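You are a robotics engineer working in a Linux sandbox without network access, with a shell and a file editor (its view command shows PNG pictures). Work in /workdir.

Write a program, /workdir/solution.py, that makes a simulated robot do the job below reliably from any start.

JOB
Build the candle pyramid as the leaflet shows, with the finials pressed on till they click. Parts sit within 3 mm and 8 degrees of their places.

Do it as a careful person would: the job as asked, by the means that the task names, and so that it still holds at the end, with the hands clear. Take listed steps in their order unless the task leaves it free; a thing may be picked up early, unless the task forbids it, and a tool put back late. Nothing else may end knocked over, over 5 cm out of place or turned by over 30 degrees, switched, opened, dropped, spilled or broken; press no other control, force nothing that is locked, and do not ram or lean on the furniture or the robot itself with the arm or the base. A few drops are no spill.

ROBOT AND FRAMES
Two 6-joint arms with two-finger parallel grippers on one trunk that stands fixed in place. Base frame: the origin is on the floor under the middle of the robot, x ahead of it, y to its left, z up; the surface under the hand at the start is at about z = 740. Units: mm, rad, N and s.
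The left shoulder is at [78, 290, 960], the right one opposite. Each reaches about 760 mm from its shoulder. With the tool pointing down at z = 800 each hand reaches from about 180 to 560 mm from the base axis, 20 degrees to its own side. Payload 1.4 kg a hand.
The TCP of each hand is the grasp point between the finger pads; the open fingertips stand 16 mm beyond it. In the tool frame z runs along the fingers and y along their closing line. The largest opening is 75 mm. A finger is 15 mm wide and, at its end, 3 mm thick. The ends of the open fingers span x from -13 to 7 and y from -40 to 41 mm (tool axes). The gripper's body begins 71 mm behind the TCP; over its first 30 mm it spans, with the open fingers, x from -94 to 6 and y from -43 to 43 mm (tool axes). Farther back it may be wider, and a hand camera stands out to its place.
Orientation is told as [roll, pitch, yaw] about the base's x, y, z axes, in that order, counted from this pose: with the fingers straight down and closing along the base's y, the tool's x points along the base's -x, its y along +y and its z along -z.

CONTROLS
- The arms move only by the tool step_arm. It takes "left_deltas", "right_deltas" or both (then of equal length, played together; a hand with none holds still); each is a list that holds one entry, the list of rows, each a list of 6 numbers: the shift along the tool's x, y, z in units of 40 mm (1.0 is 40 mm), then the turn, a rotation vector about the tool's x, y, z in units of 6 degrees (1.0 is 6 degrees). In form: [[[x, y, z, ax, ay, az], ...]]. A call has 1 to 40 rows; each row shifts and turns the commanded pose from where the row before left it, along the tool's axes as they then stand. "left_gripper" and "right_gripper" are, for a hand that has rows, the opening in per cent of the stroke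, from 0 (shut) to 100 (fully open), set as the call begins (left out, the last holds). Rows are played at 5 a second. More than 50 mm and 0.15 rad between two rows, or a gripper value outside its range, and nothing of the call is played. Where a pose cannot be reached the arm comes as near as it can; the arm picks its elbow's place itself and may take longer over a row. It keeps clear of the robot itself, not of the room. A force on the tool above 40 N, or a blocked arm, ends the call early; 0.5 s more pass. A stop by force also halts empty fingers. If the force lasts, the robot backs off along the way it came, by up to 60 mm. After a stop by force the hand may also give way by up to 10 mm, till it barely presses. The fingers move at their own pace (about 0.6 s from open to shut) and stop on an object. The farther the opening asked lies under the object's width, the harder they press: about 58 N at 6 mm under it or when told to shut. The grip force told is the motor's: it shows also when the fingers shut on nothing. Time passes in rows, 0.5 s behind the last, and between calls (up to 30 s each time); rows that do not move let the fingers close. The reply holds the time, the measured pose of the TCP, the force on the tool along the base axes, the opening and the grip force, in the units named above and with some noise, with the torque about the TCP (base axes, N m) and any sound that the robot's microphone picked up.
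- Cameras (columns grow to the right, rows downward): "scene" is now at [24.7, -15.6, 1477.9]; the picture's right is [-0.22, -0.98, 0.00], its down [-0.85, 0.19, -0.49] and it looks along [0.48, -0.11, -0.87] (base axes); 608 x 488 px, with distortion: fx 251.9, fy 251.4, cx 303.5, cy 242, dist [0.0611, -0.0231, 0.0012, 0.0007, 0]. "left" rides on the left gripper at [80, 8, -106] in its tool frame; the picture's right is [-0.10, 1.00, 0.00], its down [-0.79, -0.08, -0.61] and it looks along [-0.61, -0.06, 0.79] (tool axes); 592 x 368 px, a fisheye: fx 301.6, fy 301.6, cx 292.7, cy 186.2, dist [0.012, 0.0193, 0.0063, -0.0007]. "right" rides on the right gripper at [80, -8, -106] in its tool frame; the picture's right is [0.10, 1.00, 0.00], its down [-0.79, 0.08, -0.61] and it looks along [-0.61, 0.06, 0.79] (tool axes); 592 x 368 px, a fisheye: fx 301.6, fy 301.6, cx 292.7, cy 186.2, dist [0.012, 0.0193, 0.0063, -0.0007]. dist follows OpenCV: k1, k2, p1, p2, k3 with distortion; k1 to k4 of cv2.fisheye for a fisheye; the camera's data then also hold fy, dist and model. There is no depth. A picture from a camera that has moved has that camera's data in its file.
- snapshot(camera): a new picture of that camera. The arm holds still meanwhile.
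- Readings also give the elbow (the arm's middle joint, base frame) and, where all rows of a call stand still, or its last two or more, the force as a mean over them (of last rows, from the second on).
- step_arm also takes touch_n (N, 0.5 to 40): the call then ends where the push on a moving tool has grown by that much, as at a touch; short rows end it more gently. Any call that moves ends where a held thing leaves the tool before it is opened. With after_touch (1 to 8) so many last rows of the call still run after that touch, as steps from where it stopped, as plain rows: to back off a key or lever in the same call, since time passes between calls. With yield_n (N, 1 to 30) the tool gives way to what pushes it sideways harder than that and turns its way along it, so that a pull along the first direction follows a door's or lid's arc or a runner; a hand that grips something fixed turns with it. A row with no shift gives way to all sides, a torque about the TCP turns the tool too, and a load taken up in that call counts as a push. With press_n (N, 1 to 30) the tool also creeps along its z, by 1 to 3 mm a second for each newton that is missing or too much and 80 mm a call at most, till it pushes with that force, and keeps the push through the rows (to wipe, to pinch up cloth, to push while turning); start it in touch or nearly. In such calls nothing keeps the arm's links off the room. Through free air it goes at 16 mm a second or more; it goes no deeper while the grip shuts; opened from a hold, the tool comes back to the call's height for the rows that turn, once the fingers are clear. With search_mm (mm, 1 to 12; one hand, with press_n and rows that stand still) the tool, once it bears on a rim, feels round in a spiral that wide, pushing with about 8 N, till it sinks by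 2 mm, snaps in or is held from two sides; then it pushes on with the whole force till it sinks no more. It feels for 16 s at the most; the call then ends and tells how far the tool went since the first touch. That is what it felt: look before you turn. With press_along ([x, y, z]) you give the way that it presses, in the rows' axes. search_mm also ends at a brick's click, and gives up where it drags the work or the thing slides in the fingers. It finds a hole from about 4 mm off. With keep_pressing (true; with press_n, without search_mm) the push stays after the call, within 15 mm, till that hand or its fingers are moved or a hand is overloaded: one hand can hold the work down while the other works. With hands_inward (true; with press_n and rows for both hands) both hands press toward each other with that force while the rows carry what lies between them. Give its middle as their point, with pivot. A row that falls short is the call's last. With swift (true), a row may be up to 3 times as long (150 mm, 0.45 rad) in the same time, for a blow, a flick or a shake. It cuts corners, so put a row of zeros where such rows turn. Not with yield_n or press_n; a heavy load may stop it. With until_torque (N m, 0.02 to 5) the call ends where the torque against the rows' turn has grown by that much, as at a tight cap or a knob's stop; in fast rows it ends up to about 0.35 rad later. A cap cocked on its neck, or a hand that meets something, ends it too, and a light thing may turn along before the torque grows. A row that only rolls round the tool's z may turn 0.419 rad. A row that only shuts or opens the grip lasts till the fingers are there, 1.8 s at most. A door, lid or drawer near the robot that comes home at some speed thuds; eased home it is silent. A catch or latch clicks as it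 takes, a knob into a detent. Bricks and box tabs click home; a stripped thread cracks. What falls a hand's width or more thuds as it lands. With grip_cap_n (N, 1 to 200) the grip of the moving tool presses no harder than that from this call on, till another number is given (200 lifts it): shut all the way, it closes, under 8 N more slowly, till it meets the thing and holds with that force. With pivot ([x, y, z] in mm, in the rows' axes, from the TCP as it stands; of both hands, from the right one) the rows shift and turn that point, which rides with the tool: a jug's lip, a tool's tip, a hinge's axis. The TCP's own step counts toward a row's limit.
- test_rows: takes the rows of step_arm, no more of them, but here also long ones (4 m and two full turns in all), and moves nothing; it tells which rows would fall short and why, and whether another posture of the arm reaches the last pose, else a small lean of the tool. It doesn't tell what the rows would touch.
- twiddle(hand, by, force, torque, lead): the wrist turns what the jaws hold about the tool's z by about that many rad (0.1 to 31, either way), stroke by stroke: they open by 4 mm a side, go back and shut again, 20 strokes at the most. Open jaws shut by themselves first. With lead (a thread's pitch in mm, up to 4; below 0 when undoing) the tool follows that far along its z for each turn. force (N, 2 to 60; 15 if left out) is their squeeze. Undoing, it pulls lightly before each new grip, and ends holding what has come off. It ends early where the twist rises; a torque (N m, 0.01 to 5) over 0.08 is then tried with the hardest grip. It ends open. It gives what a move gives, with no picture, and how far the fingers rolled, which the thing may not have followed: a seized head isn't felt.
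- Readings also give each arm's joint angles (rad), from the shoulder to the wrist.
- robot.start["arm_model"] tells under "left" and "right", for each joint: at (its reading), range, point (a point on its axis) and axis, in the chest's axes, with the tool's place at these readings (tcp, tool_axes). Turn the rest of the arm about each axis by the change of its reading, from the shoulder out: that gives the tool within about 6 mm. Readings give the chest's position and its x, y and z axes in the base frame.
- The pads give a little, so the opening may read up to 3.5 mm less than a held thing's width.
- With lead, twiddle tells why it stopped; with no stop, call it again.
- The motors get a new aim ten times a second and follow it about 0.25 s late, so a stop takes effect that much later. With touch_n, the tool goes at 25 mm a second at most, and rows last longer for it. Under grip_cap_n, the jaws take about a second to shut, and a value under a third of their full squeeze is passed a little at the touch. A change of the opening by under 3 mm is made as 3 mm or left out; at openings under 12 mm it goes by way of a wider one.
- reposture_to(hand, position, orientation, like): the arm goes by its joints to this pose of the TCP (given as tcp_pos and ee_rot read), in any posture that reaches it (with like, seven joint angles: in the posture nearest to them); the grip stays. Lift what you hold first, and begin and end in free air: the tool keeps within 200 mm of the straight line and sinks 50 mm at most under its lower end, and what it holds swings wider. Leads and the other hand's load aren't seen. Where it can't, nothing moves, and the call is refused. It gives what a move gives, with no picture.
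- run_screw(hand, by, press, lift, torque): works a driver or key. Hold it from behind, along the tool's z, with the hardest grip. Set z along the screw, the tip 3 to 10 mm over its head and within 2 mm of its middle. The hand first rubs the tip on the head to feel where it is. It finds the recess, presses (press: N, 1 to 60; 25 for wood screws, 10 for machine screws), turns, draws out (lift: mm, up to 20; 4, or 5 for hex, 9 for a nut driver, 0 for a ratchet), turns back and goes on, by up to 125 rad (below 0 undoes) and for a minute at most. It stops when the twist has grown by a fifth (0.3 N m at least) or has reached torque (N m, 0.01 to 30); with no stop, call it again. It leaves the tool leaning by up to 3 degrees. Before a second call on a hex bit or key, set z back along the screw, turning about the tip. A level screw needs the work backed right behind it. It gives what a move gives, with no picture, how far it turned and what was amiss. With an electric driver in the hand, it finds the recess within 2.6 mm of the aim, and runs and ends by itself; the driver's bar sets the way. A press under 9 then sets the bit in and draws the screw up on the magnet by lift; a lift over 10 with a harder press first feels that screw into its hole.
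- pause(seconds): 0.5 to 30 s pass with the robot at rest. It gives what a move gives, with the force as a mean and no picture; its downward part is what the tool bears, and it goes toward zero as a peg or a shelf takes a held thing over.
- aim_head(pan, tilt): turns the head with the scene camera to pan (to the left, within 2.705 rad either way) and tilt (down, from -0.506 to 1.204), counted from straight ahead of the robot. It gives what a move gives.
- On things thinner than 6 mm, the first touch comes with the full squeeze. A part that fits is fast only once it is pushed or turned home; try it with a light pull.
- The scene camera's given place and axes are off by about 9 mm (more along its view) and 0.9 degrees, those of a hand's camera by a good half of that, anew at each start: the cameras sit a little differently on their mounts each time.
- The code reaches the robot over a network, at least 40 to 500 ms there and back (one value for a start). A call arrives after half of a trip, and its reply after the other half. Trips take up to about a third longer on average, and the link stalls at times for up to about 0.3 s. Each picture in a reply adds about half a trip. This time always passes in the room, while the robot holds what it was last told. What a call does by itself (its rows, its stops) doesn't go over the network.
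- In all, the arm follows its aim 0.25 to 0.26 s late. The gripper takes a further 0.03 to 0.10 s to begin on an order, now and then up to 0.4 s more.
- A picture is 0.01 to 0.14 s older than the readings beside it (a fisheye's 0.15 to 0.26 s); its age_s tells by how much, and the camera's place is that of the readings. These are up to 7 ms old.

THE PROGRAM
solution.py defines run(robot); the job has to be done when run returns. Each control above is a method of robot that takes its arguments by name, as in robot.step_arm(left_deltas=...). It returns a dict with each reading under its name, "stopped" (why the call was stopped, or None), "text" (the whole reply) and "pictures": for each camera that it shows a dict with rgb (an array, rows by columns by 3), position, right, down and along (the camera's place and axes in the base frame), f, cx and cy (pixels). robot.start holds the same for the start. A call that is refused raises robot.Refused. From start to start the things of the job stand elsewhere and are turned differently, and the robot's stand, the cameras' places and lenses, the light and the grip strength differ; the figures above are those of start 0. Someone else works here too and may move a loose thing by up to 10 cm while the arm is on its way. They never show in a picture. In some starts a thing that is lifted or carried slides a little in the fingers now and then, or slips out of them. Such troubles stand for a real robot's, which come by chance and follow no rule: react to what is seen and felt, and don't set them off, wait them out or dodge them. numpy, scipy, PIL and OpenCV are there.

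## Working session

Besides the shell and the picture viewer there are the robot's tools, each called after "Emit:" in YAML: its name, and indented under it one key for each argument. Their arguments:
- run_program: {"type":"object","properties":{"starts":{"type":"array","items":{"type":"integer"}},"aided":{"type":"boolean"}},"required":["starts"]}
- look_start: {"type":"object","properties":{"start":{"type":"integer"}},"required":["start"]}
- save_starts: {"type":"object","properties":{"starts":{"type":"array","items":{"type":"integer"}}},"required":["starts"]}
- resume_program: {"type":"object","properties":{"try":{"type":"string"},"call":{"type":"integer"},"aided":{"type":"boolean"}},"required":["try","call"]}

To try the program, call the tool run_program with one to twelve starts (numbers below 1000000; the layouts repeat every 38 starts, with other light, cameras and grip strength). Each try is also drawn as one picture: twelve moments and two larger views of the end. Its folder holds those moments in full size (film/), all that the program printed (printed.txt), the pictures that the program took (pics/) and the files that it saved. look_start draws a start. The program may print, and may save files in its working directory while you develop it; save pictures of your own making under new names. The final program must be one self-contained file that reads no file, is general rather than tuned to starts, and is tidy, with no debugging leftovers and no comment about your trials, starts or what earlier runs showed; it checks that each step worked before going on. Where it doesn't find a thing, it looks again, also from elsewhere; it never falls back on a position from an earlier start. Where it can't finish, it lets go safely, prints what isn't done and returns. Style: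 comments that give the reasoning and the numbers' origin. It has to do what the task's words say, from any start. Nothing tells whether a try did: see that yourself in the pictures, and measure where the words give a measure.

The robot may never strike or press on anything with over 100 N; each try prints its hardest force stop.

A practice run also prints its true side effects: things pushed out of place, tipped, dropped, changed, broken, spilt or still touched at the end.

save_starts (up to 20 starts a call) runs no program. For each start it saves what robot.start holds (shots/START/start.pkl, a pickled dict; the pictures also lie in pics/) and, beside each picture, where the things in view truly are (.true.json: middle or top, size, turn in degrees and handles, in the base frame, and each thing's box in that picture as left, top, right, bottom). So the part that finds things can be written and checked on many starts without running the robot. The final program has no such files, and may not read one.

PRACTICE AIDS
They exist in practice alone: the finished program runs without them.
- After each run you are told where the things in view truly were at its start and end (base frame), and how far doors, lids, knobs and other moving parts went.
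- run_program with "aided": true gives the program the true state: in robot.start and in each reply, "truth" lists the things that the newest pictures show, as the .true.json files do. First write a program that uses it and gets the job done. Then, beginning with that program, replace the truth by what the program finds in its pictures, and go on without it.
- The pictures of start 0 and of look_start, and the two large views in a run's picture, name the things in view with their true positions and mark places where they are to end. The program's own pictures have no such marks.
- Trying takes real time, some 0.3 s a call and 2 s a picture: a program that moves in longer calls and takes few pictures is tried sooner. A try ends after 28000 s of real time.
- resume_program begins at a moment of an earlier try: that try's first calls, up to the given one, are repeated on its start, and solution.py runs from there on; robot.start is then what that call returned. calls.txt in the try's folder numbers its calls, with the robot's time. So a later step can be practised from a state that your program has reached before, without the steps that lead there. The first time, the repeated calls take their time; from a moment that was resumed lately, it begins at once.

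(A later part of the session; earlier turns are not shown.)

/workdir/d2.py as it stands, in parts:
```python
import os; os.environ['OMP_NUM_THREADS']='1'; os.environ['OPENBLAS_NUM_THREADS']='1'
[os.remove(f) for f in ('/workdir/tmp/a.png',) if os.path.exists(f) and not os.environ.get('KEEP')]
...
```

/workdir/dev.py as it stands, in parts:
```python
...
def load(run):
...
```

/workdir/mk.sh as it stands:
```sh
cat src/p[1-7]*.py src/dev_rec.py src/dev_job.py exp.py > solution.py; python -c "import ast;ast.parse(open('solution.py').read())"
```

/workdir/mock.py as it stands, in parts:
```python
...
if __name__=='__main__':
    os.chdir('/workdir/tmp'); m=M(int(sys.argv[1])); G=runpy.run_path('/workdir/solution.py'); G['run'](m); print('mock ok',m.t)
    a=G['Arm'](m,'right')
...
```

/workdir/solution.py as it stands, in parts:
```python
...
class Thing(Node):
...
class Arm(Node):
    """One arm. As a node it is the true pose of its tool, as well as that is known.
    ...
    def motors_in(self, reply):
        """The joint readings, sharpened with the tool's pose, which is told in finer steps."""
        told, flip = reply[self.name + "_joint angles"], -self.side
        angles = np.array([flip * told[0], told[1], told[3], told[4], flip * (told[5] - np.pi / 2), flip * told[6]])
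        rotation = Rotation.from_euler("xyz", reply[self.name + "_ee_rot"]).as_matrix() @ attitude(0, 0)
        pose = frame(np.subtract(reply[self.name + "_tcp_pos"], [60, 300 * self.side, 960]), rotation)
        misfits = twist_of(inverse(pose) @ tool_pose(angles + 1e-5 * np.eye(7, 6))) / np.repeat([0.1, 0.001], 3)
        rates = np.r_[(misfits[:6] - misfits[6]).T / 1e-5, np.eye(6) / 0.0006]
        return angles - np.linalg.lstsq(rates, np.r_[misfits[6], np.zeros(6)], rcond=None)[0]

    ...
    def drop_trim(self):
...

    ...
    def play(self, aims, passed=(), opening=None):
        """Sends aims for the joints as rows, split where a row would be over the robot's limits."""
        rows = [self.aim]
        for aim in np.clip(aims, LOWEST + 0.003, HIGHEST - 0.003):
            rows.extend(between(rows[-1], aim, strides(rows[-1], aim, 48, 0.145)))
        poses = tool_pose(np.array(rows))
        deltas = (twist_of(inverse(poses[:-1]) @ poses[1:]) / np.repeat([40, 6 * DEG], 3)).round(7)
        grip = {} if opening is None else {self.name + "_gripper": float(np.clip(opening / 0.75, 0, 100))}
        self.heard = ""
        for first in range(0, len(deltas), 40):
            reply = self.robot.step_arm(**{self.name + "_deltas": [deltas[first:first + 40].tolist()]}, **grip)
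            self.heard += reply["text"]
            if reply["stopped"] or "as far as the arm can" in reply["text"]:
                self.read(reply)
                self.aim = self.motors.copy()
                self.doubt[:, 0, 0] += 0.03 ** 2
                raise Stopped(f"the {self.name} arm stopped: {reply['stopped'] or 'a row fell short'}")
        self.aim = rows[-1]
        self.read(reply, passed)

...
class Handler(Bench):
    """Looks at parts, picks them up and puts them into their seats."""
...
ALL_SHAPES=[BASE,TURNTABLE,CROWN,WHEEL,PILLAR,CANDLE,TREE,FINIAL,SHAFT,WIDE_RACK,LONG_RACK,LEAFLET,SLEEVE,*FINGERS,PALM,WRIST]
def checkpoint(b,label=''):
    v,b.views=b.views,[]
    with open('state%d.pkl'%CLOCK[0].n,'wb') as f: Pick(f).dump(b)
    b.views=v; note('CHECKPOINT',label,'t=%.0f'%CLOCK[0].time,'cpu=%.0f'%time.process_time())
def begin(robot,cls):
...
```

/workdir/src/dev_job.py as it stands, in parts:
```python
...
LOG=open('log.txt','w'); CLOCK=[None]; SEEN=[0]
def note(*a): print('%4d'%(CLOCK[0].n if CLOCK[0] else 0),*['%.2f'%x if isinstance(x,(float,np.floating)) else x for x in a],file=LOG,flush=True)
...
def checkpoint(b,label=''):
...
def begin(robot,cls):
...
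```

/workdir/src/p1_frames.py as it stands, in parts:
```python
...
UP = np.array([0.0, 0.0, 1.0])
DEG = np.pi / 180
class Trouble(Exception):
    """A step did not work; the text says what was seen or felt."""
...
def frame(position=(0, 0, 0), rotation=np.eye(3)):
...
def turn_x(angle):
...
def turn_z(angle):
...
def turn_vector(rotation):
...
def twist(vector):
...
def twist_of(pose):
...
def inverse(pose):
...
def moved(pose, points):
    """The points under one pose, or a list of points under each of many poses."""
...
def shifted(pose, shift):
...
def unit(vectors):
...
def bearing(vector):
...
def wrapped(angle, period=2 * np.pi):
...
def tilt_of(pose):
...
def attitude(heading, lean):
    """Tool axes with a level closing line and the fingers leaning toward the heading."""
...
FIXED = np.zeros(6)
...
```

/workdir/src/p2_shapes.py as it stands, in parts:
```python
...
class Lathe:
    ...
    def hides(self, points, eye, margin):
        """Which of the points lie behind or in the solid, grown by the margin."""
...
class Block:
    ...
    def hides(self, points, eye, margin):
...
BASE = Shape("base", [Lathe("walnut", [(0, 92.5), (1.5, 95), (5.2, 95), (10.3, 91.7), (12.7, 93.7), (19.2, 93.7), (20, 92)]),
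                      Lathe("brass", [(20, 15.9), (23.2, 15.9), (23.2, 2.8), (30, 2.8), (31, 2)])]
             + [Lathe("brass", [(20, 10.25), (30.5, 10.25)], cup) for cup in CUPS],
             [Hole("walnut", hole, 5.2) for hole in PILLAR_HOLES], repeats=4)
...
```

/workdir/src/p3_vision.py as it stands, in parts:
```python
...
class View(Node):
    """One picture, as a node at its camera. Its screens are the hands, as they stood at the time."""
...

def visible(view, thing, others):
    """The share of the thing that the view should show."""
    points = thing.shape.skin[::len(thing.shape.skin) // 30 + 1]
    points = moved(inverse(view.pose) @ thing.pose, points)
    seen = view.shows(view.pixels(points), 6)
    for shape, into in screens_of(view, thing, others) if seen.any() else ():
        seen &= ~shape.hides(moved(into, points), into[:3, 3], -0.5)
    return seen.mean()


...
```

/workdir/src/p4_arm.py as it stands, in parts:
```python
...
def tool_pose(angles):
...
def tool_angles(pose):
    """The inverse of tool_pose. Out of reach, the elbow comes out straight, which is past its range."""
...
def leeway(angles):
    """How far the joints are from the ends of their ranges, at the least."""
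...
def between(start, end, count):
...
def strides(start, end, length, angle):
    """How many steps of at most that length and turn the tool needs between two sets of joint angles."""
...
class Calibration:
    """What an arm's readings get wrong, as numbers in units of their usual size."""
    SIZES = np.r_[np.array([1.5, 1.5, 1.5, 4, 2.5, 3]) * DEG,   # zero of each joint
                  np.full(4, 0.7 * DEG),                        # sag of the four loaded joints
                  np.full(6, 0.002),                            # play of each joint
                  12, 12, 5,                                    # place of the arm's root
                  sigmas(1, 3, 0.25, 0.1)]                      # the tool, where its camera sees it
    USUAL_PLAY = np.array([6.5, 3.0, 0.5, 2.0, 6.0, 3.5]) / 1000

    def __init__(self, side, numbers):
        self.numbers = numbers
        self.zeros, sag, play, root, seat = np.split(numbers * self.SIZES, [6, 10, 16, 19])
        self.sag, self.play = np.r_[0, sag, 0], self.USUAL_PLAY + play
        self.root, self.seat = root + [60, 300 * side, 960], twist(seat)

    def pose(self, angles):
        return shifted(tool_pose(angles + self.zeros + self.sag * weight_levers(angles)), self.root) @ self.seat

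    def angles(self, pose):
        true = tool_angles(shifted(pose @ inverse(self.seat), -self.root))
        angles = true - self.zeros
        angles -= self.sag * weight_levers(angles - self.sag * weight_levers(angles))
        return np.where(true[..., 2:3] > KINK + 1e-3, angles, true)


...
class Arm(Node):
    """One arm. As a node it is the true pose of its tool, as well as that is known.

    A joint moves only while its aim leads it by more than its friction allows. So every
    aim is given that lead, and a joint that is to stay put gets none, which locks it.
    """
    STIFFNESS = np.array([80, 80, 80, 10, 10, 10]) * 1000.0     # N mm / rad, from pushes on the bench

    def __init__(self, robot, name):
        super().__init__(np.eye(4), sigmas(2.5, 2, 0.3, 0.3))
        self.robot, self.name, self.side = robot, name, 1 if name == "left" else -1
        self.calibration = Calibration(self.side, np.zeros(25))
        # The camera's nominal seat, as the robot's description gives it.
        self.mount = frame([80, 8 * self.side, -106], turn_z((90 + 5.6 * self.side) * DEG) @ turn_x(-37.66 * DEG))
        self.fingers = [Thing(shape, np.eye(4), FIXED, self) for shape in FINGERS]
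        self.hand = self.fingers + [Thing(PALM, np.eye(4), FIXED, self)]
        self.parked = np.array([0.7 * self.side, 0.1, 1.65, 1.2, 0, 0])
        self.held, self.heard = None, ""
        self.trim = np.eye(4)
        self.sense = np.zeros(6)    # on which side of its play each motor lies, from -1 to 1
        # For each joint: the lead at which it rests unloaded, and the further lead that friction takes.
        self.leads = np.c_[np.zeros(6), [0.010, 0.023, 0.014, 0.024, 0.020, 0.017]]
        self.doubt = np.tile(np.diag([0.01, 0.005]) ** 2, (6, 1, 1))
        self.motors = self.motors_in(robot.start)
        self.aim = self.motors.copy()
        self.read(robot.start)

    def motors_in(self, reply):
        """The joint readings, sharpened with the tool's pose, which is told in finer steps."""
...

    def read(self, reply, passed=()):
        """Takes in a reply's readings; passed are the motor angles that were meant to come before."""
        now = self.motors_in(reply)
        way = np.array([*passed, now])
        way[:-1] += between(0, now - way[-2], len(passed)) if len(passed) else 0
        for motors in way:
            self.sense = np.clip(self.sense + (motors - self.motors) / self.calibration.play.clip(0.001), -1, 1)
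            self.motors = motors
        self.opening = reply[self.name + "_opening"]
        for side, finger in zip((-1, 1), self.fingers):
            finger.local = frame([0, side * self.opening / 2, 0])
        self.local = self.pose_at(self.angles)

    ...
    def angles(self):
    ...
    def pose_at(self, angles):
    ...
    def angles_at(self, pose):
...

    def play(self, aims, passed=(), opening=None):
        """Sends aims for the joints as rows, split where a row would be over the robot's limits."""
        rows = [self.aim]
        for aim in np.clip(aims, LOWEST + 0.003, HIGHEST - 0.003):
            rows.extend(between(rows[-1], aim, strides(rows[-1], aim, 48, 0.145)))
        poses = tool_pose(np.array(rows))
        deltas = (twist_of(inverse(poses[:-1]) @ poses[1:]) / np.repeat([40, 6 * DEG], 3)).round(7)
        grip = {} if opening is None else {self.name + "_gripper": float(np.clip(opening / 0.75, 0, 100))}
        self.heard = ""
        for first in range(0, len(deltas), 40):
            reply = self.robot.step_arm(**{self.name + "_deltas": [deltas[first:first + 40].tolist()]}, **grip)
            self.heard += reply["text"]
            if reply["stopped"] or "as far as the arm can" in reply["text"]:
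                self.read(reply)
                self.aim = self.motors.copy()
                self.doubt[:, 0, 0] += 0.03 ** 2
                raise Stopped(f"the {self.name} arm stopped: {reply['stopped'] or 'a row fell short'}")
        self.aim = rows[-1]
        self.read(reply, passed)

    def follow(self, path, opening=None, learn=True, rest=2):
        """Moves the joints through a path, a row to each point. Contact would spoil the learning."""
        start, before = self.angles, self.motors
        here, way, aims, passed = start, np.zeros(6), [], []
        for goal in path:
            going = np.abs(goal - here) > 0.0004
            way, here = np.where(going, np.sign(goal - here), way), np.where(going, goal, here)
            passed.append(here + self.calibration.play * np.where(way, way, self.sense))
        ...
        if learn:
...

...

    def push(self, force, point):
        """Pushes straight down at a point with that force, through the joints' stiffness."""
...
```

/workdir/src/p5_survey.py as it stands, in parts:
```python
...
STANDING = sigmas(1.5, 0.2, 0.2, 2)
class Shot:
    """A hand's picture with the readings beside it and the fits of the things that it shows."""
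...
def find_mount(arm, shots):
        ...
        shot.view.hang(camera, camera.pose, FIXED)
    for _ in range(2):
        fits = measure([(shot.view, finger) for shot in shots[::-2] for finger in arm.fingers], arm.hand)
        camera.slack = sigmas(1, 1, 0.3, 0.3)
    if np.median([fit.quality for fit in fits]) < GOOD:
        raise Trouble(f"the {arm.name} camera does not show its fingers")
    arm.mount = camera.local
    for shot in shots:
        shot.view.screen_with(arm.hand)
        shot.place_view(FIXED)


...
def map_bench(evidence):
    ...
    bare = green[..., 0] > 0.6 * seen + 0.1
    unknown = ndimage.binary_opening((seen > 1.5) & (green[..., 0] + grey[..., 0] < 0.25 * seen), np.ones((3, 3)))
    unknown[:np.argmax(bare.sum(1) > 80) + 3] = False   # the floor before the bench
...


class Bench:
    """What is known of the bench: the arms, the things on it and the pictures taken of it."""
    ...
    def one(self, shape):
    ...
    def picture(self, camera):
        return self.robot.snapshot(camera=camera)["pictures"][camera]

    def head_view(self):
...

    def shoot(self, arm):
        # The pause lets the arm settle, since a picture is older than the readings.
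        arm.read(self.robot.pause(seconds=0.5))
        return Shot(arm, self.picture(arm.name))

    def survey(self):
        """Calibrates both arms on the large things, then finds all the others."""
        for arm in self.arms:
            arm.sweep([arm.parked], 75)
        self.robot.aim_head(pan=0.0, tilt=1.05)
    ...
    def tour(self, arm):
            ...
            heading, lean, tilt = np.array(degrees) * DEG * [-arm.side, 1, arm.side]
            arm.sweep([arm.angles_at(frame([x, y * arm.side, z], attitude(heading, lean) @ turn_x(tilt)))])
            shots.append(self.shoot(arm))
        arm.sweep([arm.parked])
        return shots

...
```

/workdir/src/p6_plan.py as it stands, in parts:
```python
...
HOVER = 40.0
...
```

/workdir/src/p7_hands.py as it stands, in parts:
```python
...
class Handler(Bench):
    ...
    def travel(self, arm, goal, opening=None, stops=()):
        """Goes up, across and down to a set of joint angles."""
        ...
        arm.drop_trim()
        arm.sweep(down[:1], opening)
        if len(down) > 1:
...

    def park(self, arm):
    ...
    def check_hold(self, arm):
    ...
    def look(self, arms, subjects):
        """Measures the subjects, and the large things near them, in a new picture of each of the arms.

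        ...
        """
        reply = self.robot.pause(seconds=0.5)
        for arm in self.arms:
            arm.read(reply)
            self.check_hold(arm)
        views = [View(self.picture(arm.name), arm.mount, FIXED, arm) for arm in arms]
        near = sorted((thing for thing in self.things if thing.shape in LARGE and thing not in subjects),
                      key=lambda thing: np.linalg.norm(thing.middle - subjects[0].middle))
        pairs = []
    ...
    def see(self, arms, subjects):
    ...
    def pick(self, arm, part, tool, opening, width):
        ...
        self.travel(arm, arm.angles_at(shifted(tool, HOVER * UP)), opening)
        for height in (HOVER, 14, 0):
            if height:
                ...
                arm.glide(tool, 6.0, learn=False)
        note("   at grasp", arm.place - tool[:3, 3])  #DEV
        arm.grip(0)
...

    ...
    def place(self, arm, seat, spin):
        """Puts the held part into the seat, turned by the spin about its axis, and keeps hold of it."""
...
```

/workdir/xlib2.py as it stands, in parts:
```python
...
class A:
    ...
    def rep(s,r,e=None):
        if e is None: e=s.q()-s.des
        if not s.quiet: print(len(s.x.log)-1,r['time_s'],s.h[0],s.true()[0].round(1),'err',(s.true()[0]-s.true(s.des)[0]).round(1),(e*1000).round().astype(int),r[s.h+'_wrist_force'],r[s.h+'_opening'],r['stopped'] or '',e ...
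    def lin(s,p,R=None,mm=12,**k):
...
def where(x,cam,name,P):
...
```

```bash
cd /workdir && python - <<'E'
s=open('src/p4_arm.py').read()
s=s.replace('''                  np.full(6, 0.002),                            # play of each joint''','''                  np.full(3, 0.001),                            # play of the wrist's joints''')
s=s.replace("USUAL_PLAY = np.array([6.5, 3.0, 0.5, 2.0, 6.0, 3.5]) / 1000","USUAL_PLAY = np.array([3.3, 0, 0, 2.2, 2.2, 1.5]) / 1000")
s=s.replace("[6, 10, 16, 19])","[6, 10, 13, 16])").replace("self.USUAL_PLAY + play","self.USUAL_PLAY + np.r_[0, 0, 0, play]").replace("np.zeros(25)","np.zeros(len(Calibration.SIZES))")
a=s.index("    A joint moves only while"); b=s.index("    def __init__(self, robot, name)")
s=s[:a]+'''    A joint moves only while its aim leads it by more than its friction allows. So a joint that
    is to move gets that lead, and one that is to stay gets too little, which locks it. What is
    read is the motor, which has play; so a locked motor is still held to a known side of its play.
    """
    STIFFNESS = np.array([80, 80, 80, 10, 10, 10]) * 1000.0     # N mm / rad, from pushes on the bench
    HOLD = np.array([0.6, 0, 0, 0.25, 0.5, 0.5])                # of the friction; weight does it for the others
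    SCATTER = 0.6                                               # mm by which the robot misses each new aim

'''+s[b:]
s=s.replace('''        self.sense = np.zeros(6)    # on which side of its play each motor lies, from -1 to 1
''','''        self.sense = np.ones(6)     # to which side of its play each motor is held
''').replace("[0.010, 0.023, 0.014, 0.024, 0.020, 0.017]","[0.0135, 0.024, 0.018, 0.024, 0.022, 0.017]")
a=s.index("    def read(self, reply"); b=s.index("        self.opening = reply")
s=s[:a]+'''    def read(self, reply):
        self.motors = self.motors_in(reply)
'''+s[b:]
s=s.replace('''        self.motors = self.motors_in(robot.start)
        self.aim = self.motors.copy()
        self.read(robot.start)
''','''        self.read(robot.start)
        self.aim = self.motors
''')
s=s.replace("def play(self, aims, passed=(), opening=None)","def play(self, aims, opening=None)").replace("self.read(reply, passed)","self.read(reply)")
a=s.index("    def follow(self"); b=s.index("    def push(self")
s=s[:a]+'''    def scatter(self):
        """By how much each joint misses: its share of the robot's scatter, and its own stick and slip."""
        steps = tool_angles(shifted(tool_pose(self.angles), 0.01 * np.eye(3))) - self.angles
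        return np.hypot(np.linalg.norm(steps, axis=0) * self.SCATTER / 0.01, 0.0015)

    def follow(self, path, opening=None, learn=True):
        """Moves the joints through a path, a row to each point. Contact would spoil the learning."""
        start = here = self.angles
        (rest, friction), way, aims = self.leads.T, np.zeros(6), []
        hold = self.HOLD * self.sense
        for goal in path:
            way = np.where(np.abs(goal - here) > 0.001, np.sign(goal - here), way)
            here = np.where(way * (goal - here) > 0, goal, here)
            if not aims:
                # A first row takes up the play and most of the friction, so that all joints set off together.
                aims.append(start + rest + friction * np.where(way, 0.75 * way, hold))
            aims.append(here + rest + friction * np.where(way, way, hold))
        self.play(aims + [aims[-1], here + rest + friction * hold], opening)
        self.doubt += np.diag([0.006, 0.002]) ** 2 * (np.abs(here - start).max() + 0.003)
        if learn:
            self.learn(aims[-1], way * (way * (self.angles - start) > 0.001))

    def learn(self, aim, way):
        """A Kalman step on the leads of the joints that have just moved that way."""
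        scatter = self.scatter()
        for joint in np.flatnonzero(way):
            rate = np.array([1, way[joint]])
            gain = self.doubt[joint] @ rate / (rate @ self.doubt[joint] @ rate + scatter[joint] ** 2)
            self.leads[joint] += gain * (aim[joint] - self.angles[joint] - rate @ self.leads[joint])
            self.doubt[joint] -= np.outer(gain, rate @ self.doubt[joint])

    def sweep(self, goal, opening=None):
        """Moves briskly to a set of joint angles. There the motors are held the way they bear the hand's weight."""
        start = self.angles
        heights = moved(tool_pose(goal + self.calibration.zeros + 1e-3 * np.eye(7, 6)), np.array([[-25, 0, -100]]))[:, 0, 2]
        self.sense = np.where(heights[:6] > heights[6] - 1e-9, 1, -1)
        shares = np.cumsum([0.35, 0.7] + [1] * max(strides(start, goal, 36, 0.11) - 2, 0) + [0.65, 0.3, 0.1])
        self.follow(start + (goal - start) * shares[:, None] / shares[-1], opening)

    def glide(self, goal, stride=10.0, **options):
        """Moves the tool in a straight line, by that many mm a row, and eases in at the end."""
        step = twist_of(inverse(self.pose) @ goal)
        shares = np.cumsum([1] * int(max(np.linalg.norm(step[:3]) / stride, np.linalg.norm(step[3:]) / 0.05)) + [0.7, 0.3])
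        path = self.angles_at(self.pose @ np.array([twist(step * share / shares[-1]) for share in shares]))
        if leeway(path).min() < -0.01:
            raise Trouble(f"the {self.name} arm does not reach")
        self.follow(path, **options)

    def settle(self, goal, point, within, askew=1.2 * DEG):
        """Nudges the tool till a point that rides with it is within so many mm of where the goal puts it.

        Along the shoulder's arc it may be off by more, since the shoulder is what lowers it in the end.
        """
        point, boost = moved(inverse(self.pose), point), np.zeros(6)
        for attempt in range(14):
            miss = moved(goal, point) - moved(self.pose, point)
            tilt = turn_vector(self.pose[:3, :3] @ goal[:3, :3].T)
            if attempt < 8 and (np.linalg.norm(tilt) > 1.3 * askew or np.linalg.norm(miss) > 6):
                self.follow(between(self.angles, self.angles_at(goal), 3))
                continue
            rates = self.rates(moved(self.pose, point))
            arc = unit(rates[:, 1])
            if np.linalg.norm(np.cross(miss, arc)) < within and abs(miss @ arc) < max(within, 1.3):
                break
            step, before = self.nudge(miss, tilt / askew, rates, within, askew), self.angles
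            self.follow(between(before, before + step + np.sign(step) * boost, 2))
            boost = np.where(np.abs(self.angles - before) < 0.0007, boost + 0.0012, 0) * (step != 0)
        note("   settle", attempt, miss, tilt / DEG)  #DEV

    def nudge(self, miss, tilt, rates, within, askew):
        """The step of the shoulder and two more joints that mends the miss with the least scatter and tilt."""
        axes = turn_vector(self.pose_at(self.angles + 1e-5 * np.eye(6))[:, :3, :3] @ self.pose[:3, :3].T) / 1e-5
        levers = np.linalg.norm(np.cross(rates.T, unit(rates[:, 1])), axis=1)
        scatter, choices = self.scatter() * levers, []
        for pair in itertools.combinations((0, 2, 3, 4, 5), 2):
            step = np.zeros(6)
            step[[1, *pair]] = np.linalg.lstsq(rates[:, [1, *pair]], miss, rcond=1e-6)[0]
            step[np.abs(step) * levers < 0.6 * within] = 0
            rest = (miss - rates @ step) @ unit(rates[:, 1])
            step[1] = rest / np.linalg.norm(rates[:, 1])
            cost = (scatter[step != 0] ** 2).sum() + ((miss - rates @ step) ** 2).sum() + ((tilt + step @ axes / askew) ** 2).sum() ** 2
            step[1] *= abs(rest) > 1
            choices.append((cost, np.sign(step) * np.maximum(np.abs(step), 0.0011)))
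        return min(choices, key=lambda choice: choice[0])[1]

    def grip(self, opening):
        self.play([self.aim] * 4, opening)

'''+s[b:]
open('src/p4_arm.py','w').write(s)
s=open('src/p5_survey.py').read()
s=s.replace("arm.sweep([arm.parked], 75)","arm.sweep(arm.parked, 75)").replace("arm.sweep([arm.parked])","arm.sweep(arm.parked)").replace("arm.sweep([arm.angles_at(frame([x, y * arm.side, z], attitude(heading, lean) @ turn_x(tilt)))])","arm.sweep(arm.angles_at(frame([x, y * arm.side, z], attitude(heading, lean) @ turn_x(tilt))))")
s=s.replace('''        return self.robot.snapshot(camera=camera)["pictures"][camera]
''','''        reply = self.robot.snapshot(camera=camera)
        for arm in self.arms:
            arm.read(reply)
        return reply["pictures"][camera]
''')
a=s.index("    def shoot(self"); b=s.index("    def survey(self")
s=s[:a]+s[b:]
s=s.replace("self.shoot(arm)","Shot(arm, self.picture(arm.name))")
open('src/p5_survey.py','w').write(s)
s=open('src/p3_vision.py').read()
s=s.replace('''def visible(view''','''def unhidden(points, eye, others):
    """The share of the points that can be seen from the eye."""
    seen, sight = np.ones(len(points), bool), points.mean(0) - eye
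    for other in others:
        if np.linalg.norm(np.cross(other.middle - eye, unit(sight))) < other.shape.reach + np.ptp(points, axis=0).max():
            into = inverse(other.pose)
            seen &= ~other.shape.hides(moved(into, points), moved(into, eye), 0.5)
    return seen.mean()


def visible(view''')
open('src/p3_vision.py','w').write(s)
s=open('src/p7_hands.py').read()
s=s.replace("arm.sweep(down[:1], opening)","arm.sweep(down[0], opening)")
s=s.replace('''        reply = self.robot.pause(seconds=0.5)
        for arm in self.arms:
            arm.read(reply)
            self.check_hold(arm)
        views = [View(self.picture(arm.name), arm.mount, FIXED, arm) for arm in arms]
''','''        views = [View(self.picture(arm.name), arm.mount, FIXED, arm) for arm in arms]
        self.check_hold(arms[0])
''')
a=s.index("        for height in (HOVER, 14, 0):"); b=s.index("        note(\"   at grasp\"")
s=s[:a]+'''        for _ in range(2):
            self.see([arm], [part])
            swing = wrapped(bearing(part.pose[:3, 2]) - bearing(place[:3, 2])) * (tilt_of(place) > 1)
            tool = frame(part.middle, turn_z(swing)) @ offset
            if arm.place[2] - tool[2, 3] > HOVER / 2:
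                arm.settle(shifted(tool, HOVER * UP), arm.place, 2.0)
                arm.glide(shifted(tool, 0.5 * UP))
            arm.settle(tool, arm.place, 1.2)
'''+s[b:]
open('src/p7_hands.py','w').write(s)
E
cat > exp.py <<'E'
def run(robot):
    b=begin(robot,Handler)
    try:
        if not b.things: b.survey(); checkpoint(b)
        note(np.percentile(b.errors,[50,90,100]),[(a.calibration.play*1000,a.calibration.root,twist_of(a.calibration.seat)[:3]) for a in b.arms])
        base=b.one(BASE); rng=np.random.default_rng(0)
        for a,off,h,l in ((b.arms[1],[-20,-20,70],.6,.6),(b.arms[0],[40,20,70],-.9,.8)):
            G=frame(base.place+off,attitude(h,l)); q=a.angles_at(G); b.travel(a,q); b.look([a],[base]); note(q,a.scatter()*1000)
            for k in range(7):
                g=shifted(G,rng.normal(size=3)*1.5); a.settle(g,a.place,.3); b.look([a],[base])
            note(a.leads.T*1000); b.park(a)
    except Exception: traceback.print_exc(file=LOG); LOG.flush()
E
bash mk.sh
```

```text
(no output)
```

Emit:
run_program:
  starts: [0]
  aided: true

```text
start 0: the program ran to its end; ended at 10 s after 4 calls; force stops 0; side effects: none; picture: runs/021_start0/film.png
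truly, at the start (base frame, mm): pyramid base middle [585.0, -49.0, 755.0], turned -89.0 degrees; maple turntable middle [421.0, -306.0, 753.0], turned -14.0 degrees; cherry crown middle [585.0, -240.0, 752.0], turned -90.0 degrees; fan shaft middle [358.0, -184.0, 825.0], turned -90.0 degrees; vane wheel middle [608.0, 164.0, 763.0], turned -79.0 degrees; maple pillar middle [388.0, 221.0, 822.0], turned -85.0 degrees; turned tree middle [413.0, 6.0, 767.0], turned -91.0 degrees; red candle middle [334.0, 217.0, 780.0], turned -85.0 degrees; maple pillar middle [392.0, 174.0, 822.0], turned -85.0 degrees; turned tree middle [462.0, 83.0, 767.0], turned -58.0 degrees; red candle middle [338.0, 169.0, 780.0], turned -85.0 degrees; maple pillar middle [396.0, 126.0, 822.0], turned -85.0 degrees; turned tree middle [314.0, -151.0, 767.0], turned 135.0 degrees; red candle middle [342.0, 121.0, 780.0], turned -85.0 degrees; maple pillar middle [400.0, 78.0, 822.0], turned -85.0 degrees; turned tree middle [473.0, -200.0, 767.0], turned 84.0 degrees
truly, at the end (base frame, mm): pyramid base middle [585.0, -49.0, 755.0], turned -89.0 degrees; maple turntable middle [421.0, -306.0, 753.0], turned -14.0 degrees; cherry crown middle [585.0, -240.0, 752.0], turned -90.0 degrees; fan shaft middle [358.0, -184.0, 825.0], turned -90.0 degrees; vane wheel middle [608.0, 164.0, 763.0], turned -79.0 degrees; maple pillar middle [388.0, 221.0, 822.0], turned -85.0 degrees; turned tree middle [413.0, 6.0, 767.0], turned -91.0 degrees; red candle middle [334.0, 217.0, 780.0], turned -85.0 degrees; maple pillar middle [392.0, 174.0, 822.0], turned -85.0 degrees; turned tree middle [462.0, 83.0, 767.0], turned -58.0 degrees; red candle middle [338.0, 169.0, 780.0], turned -85.0 degrees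; maple pillar middle [396.0, 126.0, 822.0], turned -85.0 degrees; turned tree middle [314.0, -151.0, 767.0], turned 135.0 degrees; red candle middle [342.0, 121.0, 780.0], turned -85.0 degrees; maple pillar middle [400.0, 78.0, 822.0], turned -85.0 degrees; turned tree middle [473.0, -200.0, 767.0], turned 84.0 degrees
```

```bash
cd /workdir; cat runs/021*/log.txt | cut -c1-330
```

```text
Traceback (most recent call last):
  File "solution.py", line 1701, in run
    if not b.things: b.survey(); checkpoint(b)
                     ~~~~~~~~^^
  File "solution.py", line 1157, in survey
    overview = self.head_view()
  File "solution.py", line 1144, in head_view
    picture = self.picture("scene")
  File "solution.py", line 1140, in picture
    arm.read(reply)
    ~~~~~~~~^^^^^^^
  File "solution.py", line 881, in read
    self.motors = self.motors_in(reply)
                  ~~~~~~~~~~~~~~^^^^^^^
  File "solution.py", line 872, in motors_in
    told, flip = reply[self.name + "_joint angles"], -self.side
                 ~~~~~^^^^^^^^^^^^^^^^^^^^^^^^^^^^^
KeyError: 'left_joint angles'
```

```bash
cd /workdir && python - <<'E'
s=open('src/p5_survey.py').read()
s=s.replace('''        reply = self.robot.snapshot(camera=camera)
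        for arm in self.arms:
            arm.read(reply)
        return reply["pictures"][camera]
''','''        return self.robot.snapshot(camera=camera)["pictures"][camera]
''')
open('src/p5_survey.py','w').write(s)
E
cat > mock2.py <<'E'
"""Runs solution.py's job on a saved survey with a friction-band arm and no vision. usage: mock2.py N"""
import os; os.environ['OMP_NUM_THREADS']='1'; os.environ['OPENBLAS_NUM_THREADS']='1'
import sys,pickle
N=sys.argv[1]; os.makedirs(f'/workdir/tmp/m{N}',exist_ok=True); os.chdir(f'/workdir/tmp/m{N}')
exec(compile(open('/workdir/solution.py').read(),'/workdir/solution.py','exec'))
rng=np.random.default_rng(0); B=[None]
class Mock:
    class Refused(Exception): pass
    def __init__(s):
        s.start=pickle.load(open(f'/workdir/shots/{int(N)%38}/start.pkl','rb')); s.t=0
        s.q={h:Arm(s,h).motors for h in('left','right')}; s.P={h:tool_pose(q) for h,q in s.q.items()}; s.o={h:75. for h in s.q}; s.w=18
    def rep(s):
        r=dict(text='click',stopped=None,time_s=s.t,pictures={})
        for h,f in(('left',-1),('right',1)):
            q=s.q[h]; P=tool_pose(q); r[h+'_tcp_pos']=P[:3,3]+[60,-300*f,960]; r[h+'_ee_rot']=Rotation.from_matrix(P[:3,:3]@attitude(0,0)).as_euler('xyz')
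            r[h+'_joint angles']=[f*q[0],q[1],0,q[2],q[3],f*q[4]+np.pi/2,f*q[5]]; r[h+'_opening']=s.o[h]; r[h+'_wrist_force']=[0,0,0]
        return r
    def step_arm(s,**k):
        s.t+=.7; F=np.array([0.0135, 0.024, 0.018, 0.024, 0.022, 0.017])
        for h in s.q:
            e=rng.normal(size=3)*.3
            if h+'_gripper' in k: s.o[h]=k[h+'_gripper']*.75 or s.w-1.5
            for row in k.get(h+'_deltas',[[]])[0]:
                row=np.array(row); assert np.linalg.norm(row[:3])<1.25 and np.linalg.norm(row[3:])<1.43
                s.P[h]=s.P[h]@twist(row*np.repeat([40,6*DEG],3)); a=tool_angles(shifted(s.P[h],e)); s.q[h]=np.clip(s.q[h],a-F,a+F); s.t+=.2
        return s.rep()
    def pause(s,**k): return s.rep()
    aim_head=pause
def survey(b):
    d=pickle.load(open(f'/workdir/tmp/survey_{N}.pkl','rb')); b.clutter=d['clutter']; b.bare=d['bare']; b.errors=[0]; S={s.name:s for s in ALL_SHAPES}
    b.things=[Thing(S[k],p,STANDING) for k,p in d['things']]
    for a,(c,m) in zip(b.arms,d['cal']): a.calibration=Calibration(a.side,c if len(c)==22 else np.r_[c[:10],0,0,0,c[16:]]); a.mount=m; a.drop_trim(); a.sweep(a.parked)
Bench.survey=survey; Handler.look=lambda s,arms,sub,*a,**k:np.full((len(sub),len(arms)),.8); M=Mock(); _pick=Handler.pick
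def pick(s,arm,part,tool,opening,width): M.w=width; _pick(s,arm,part,tool,opening,width)
Handler.pick=pick; checkpoint=lambda b,l='':note('CHECKPOINT',l,'t=%.0f cpu=%.0f'%(M.t,time.process_time()))
if os.path.exists('/workdir/mock_more.py'): exec(open('/workdir/mock_more.py').read())
run(M)
E
bash mk.sh; python mock2.py 0; tail -4 tmp/m0/log.txt
```

```text
  30    settle 2 [ 0.28 -0.03  1.03] [-0.21  0.37 -0.27]
  31    settle 1 [ 0.14 -0.01 -0.34] [-0.7  -0.6  -0.28]
  31 [[ 3.1  -0.68  2.23 -2.75  2.05  1.36]
 [13.19 23.66 17.64 23.73 21.95 17.28]]
```

Emit:
run_program:
  starts: [0]
  aided: true

```text
start 0: the program ran to its end; ended at 480 s after 256 calls; force stops 0; side effects: none; picture: runs/022_start0/film.png
truly, at the start (base frame, mm): pyramid base middle [585.0, -49.0, 755.0], turned -89.0 degrees; maple turntable middle [421.0, -306.0, 753.0], turned -14.0 degrees; cherry crown middle [585.0, -240.0, 752.0], turned -90.0 degrees; fan shaft middle [358.0, -184.0, 825.0], turned -90.0 degrees; vane wheel middle [608.0, 164.0, 763.0], turned -79.0 degrees; maple pillar middle [388.0, 221.0, 822.0], turned -85.0 degrees; turned tree middle [413.0, 6.0, 767.0], turned -91.0 degrees; red candle middle [334.0, 217.0, 780.0], turned -85.0 degrees; maple pillar middle [392.0, 174.0, 822.0], turned -85.0 degrees; turned tree middle [462.0, 83.0, 767.0], turned -58.0 degrees; red candle middle [338.0, 169.0, 780.0], turned -85.0 degrees; maple pillar middle [396.0, 126.0, 822.0], turned -85.0 degrees; turned tree middle [314.0, -151.0, 767.0], turned 135.0 degrees; red candle middle [342.0, 121.0, 780.0], turned -85.0 degrees; maple pillar middle [400.0, 78.0, 822.0], turned -85.0 degrees; turned tree middle [473.0, -200.0, 767.0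], turned 84.0 degrees
truly, at the end (base frame, mm): pyramid base middle [585.0, -49.0, 755.0], turned -89.0 degrees; maple turntable middle [421.0, -306.0, 753.0], turned -14.0 degrees; cherry crown middle [585.0, -240.0, 752.0], turned -90.0 degrees; fan shaft middle [358.0, -184.0, 825.0], turned -90.0 degrees; vane wheel middle [551.0, 198.0, 763.0], turned -79.0 degrees; maple pillar middle [388.0, 221.0, 822.0], turned -85.0 degrees; turned tree middle [413.0, 6.0, 767.0], turned -91.0 degrees; red candle middle [334.0, 217.0, 780.0], turned -85.0 degrees; maple pillar middle [392.0, 174.0, 822.0], turned -85.0 degrees; turned tree middle [462.0, 83.0, 767.0], turned -58.0 degrees; red candle middle [338.0, 169.0, 780.0], turned -85.0 degrees; maple pillar middle [396.0, 126.0, 822.0], turned -85.0 degrees; turned tree middle [314.0, -151.0, 767.0], turned 135.0 degrees; red candle middle [342.0, 121.0, 780.0], turned -85.0 degrees; maple pillar middle [400.0, 78.0, 822.0], turned -85.0 degrees; turned tree middle [473.0, -200.0, 767.0], turned 84.0 degrees
```

```bash
cd /workdir; cat runs/022*/log.txt | cut -c1-330 | paste - - | sed 's/  */ /g'
```

```text
 43 CHECKPOINT t=98 cpu=22	 43 [ 3.82 7.02 10.71] [(array([3.3 , 0. , 0. , 0.8 , 1.69, 0.4 ]), array([ 58.5 , 300.62, 960.59]), array([-0.99, 0.37, -2.46])), (array([3.3 , 0. , 0. , 0.9 , 1.53, 1.48]), array([ 62.43, -300.29, 960.9 ]), array([ 0.31, -0.22, -1.82]))]
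 45 settle 1 [ 1.26 -0.11 -1.23] [-0.2 -0.11 0.22]	 47 look 1 va75 ba63 arm [-1.8 0.9 0.8]
 47 [ 0.41 0.87 1.33 0.32 -0.11 -0.1 ] [1.92 2.97 4.73 3.08 1.65 1.8 ]	 61 settle 13 [0.75 0.12 2.49] [-0.66 0.28 -0.43]
 62 look 2 va75 ba65 arm [ 0.8 -0.2 0.4]	 76 settle 13 [0.72 0.15 2.86] [-0.86 0.19 0.02]
 77 look 3 va75 ba63 arm [ 0.2 -0.1 -0. ]	 84 settle 7 [0.35 0.2 0.74] [-0.04 -0.23 -0.38]
 85 look 4 va74 ba65 arm [-0.5 -0.1 -0.8]	 99 settle 13 [0.39 0.28 2.29] [-0.83 0.59 0.02]
 100 look 5 va76 ba64 arm [ 0.7 -0.2 0.5]	 112 settle 12 [ 0.19 -0.01 1.25] [-0.43 1.02 -0.07]
 113 look 6 va75 ba65 arm [-0.1 -0.2 0.1]	 127 settle 13 [0.41 0.28 2.05] [-0.46 0.62 -0.66]
 128 look 7 va75 ba64 arm [-0.1 0.5 0.2]	 142 settle 13 [0.35 0.05 1.5 ] [ 0.13 0.21 -0.43]
 143 look 8 va75 ba64 arm [-0.2 -0.2 -0.5]	 143 [[ 0.22 9.55 -4.5 -8.26 1.02 -1.2 ]
 [11.27 21.65 20.7 27.99 23.17 16.52]]	 148 settle 2 [-1.06 0.2 0.79] [-0.27 0.09 0.29]
 150 look 9 cr81 ba65 arm [-1.7 -1.9 -1. ]	 150 [-0.46 1.25 0.68 0.45 0.33 0.33] [ 1.83 5.47 10.61 5.72 1.66 1.7 ]
 164 settle 13 [ 0.63 -0.24 0.44] [0.23 0.71 0.19]	 165 look 10 cr82 ba64 arm [-0.5 -0.2 -0.1]
 179 settle 13 [ 0.57 -0.48 2.93] [0.54 0.17 0.12]	 180 look 11 cr77 ba61 arm [1.3 0.1 0.7]
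 194 settle 13 [ 0.34 0.14 -0.29] [1.32 1.85 0.05]	 195 look 12 cr78 ba67 arm [-0.4 0.2 -0.5]
 209 settle 13 [-0.61 0.44 -1.88] [0.62 0.37 0.05]	 210 look 13 cr82 ba63 arm [ 0.2 -0.5 0.2]
 224 settle 13 [-0.99 0.6 -2.57] [-0.27 0.46 -0.32]	 225 look 14 cr78 ba63 arm [-0.2 0.2 -0.2]
 239 settle 13 [-1.25 0.69 -2.59] [0.02 1.34 0.28]	 240 look 15 cr81 ba65 arm [-0.4 -0.1 -0.2]
 254 settle 13 [-0.9 0.26 -1.89] [-0.32 0.09 -0.01]	 255 look 16 cr81 ba64 arm [ 0.4 -0.1 0.4]
 255 [[ 1.59 -18.23 9.83 -15.91 3.65 2.29]	 [ 11.45 38.29 20.63 18.34 19.74 13.68]]
```

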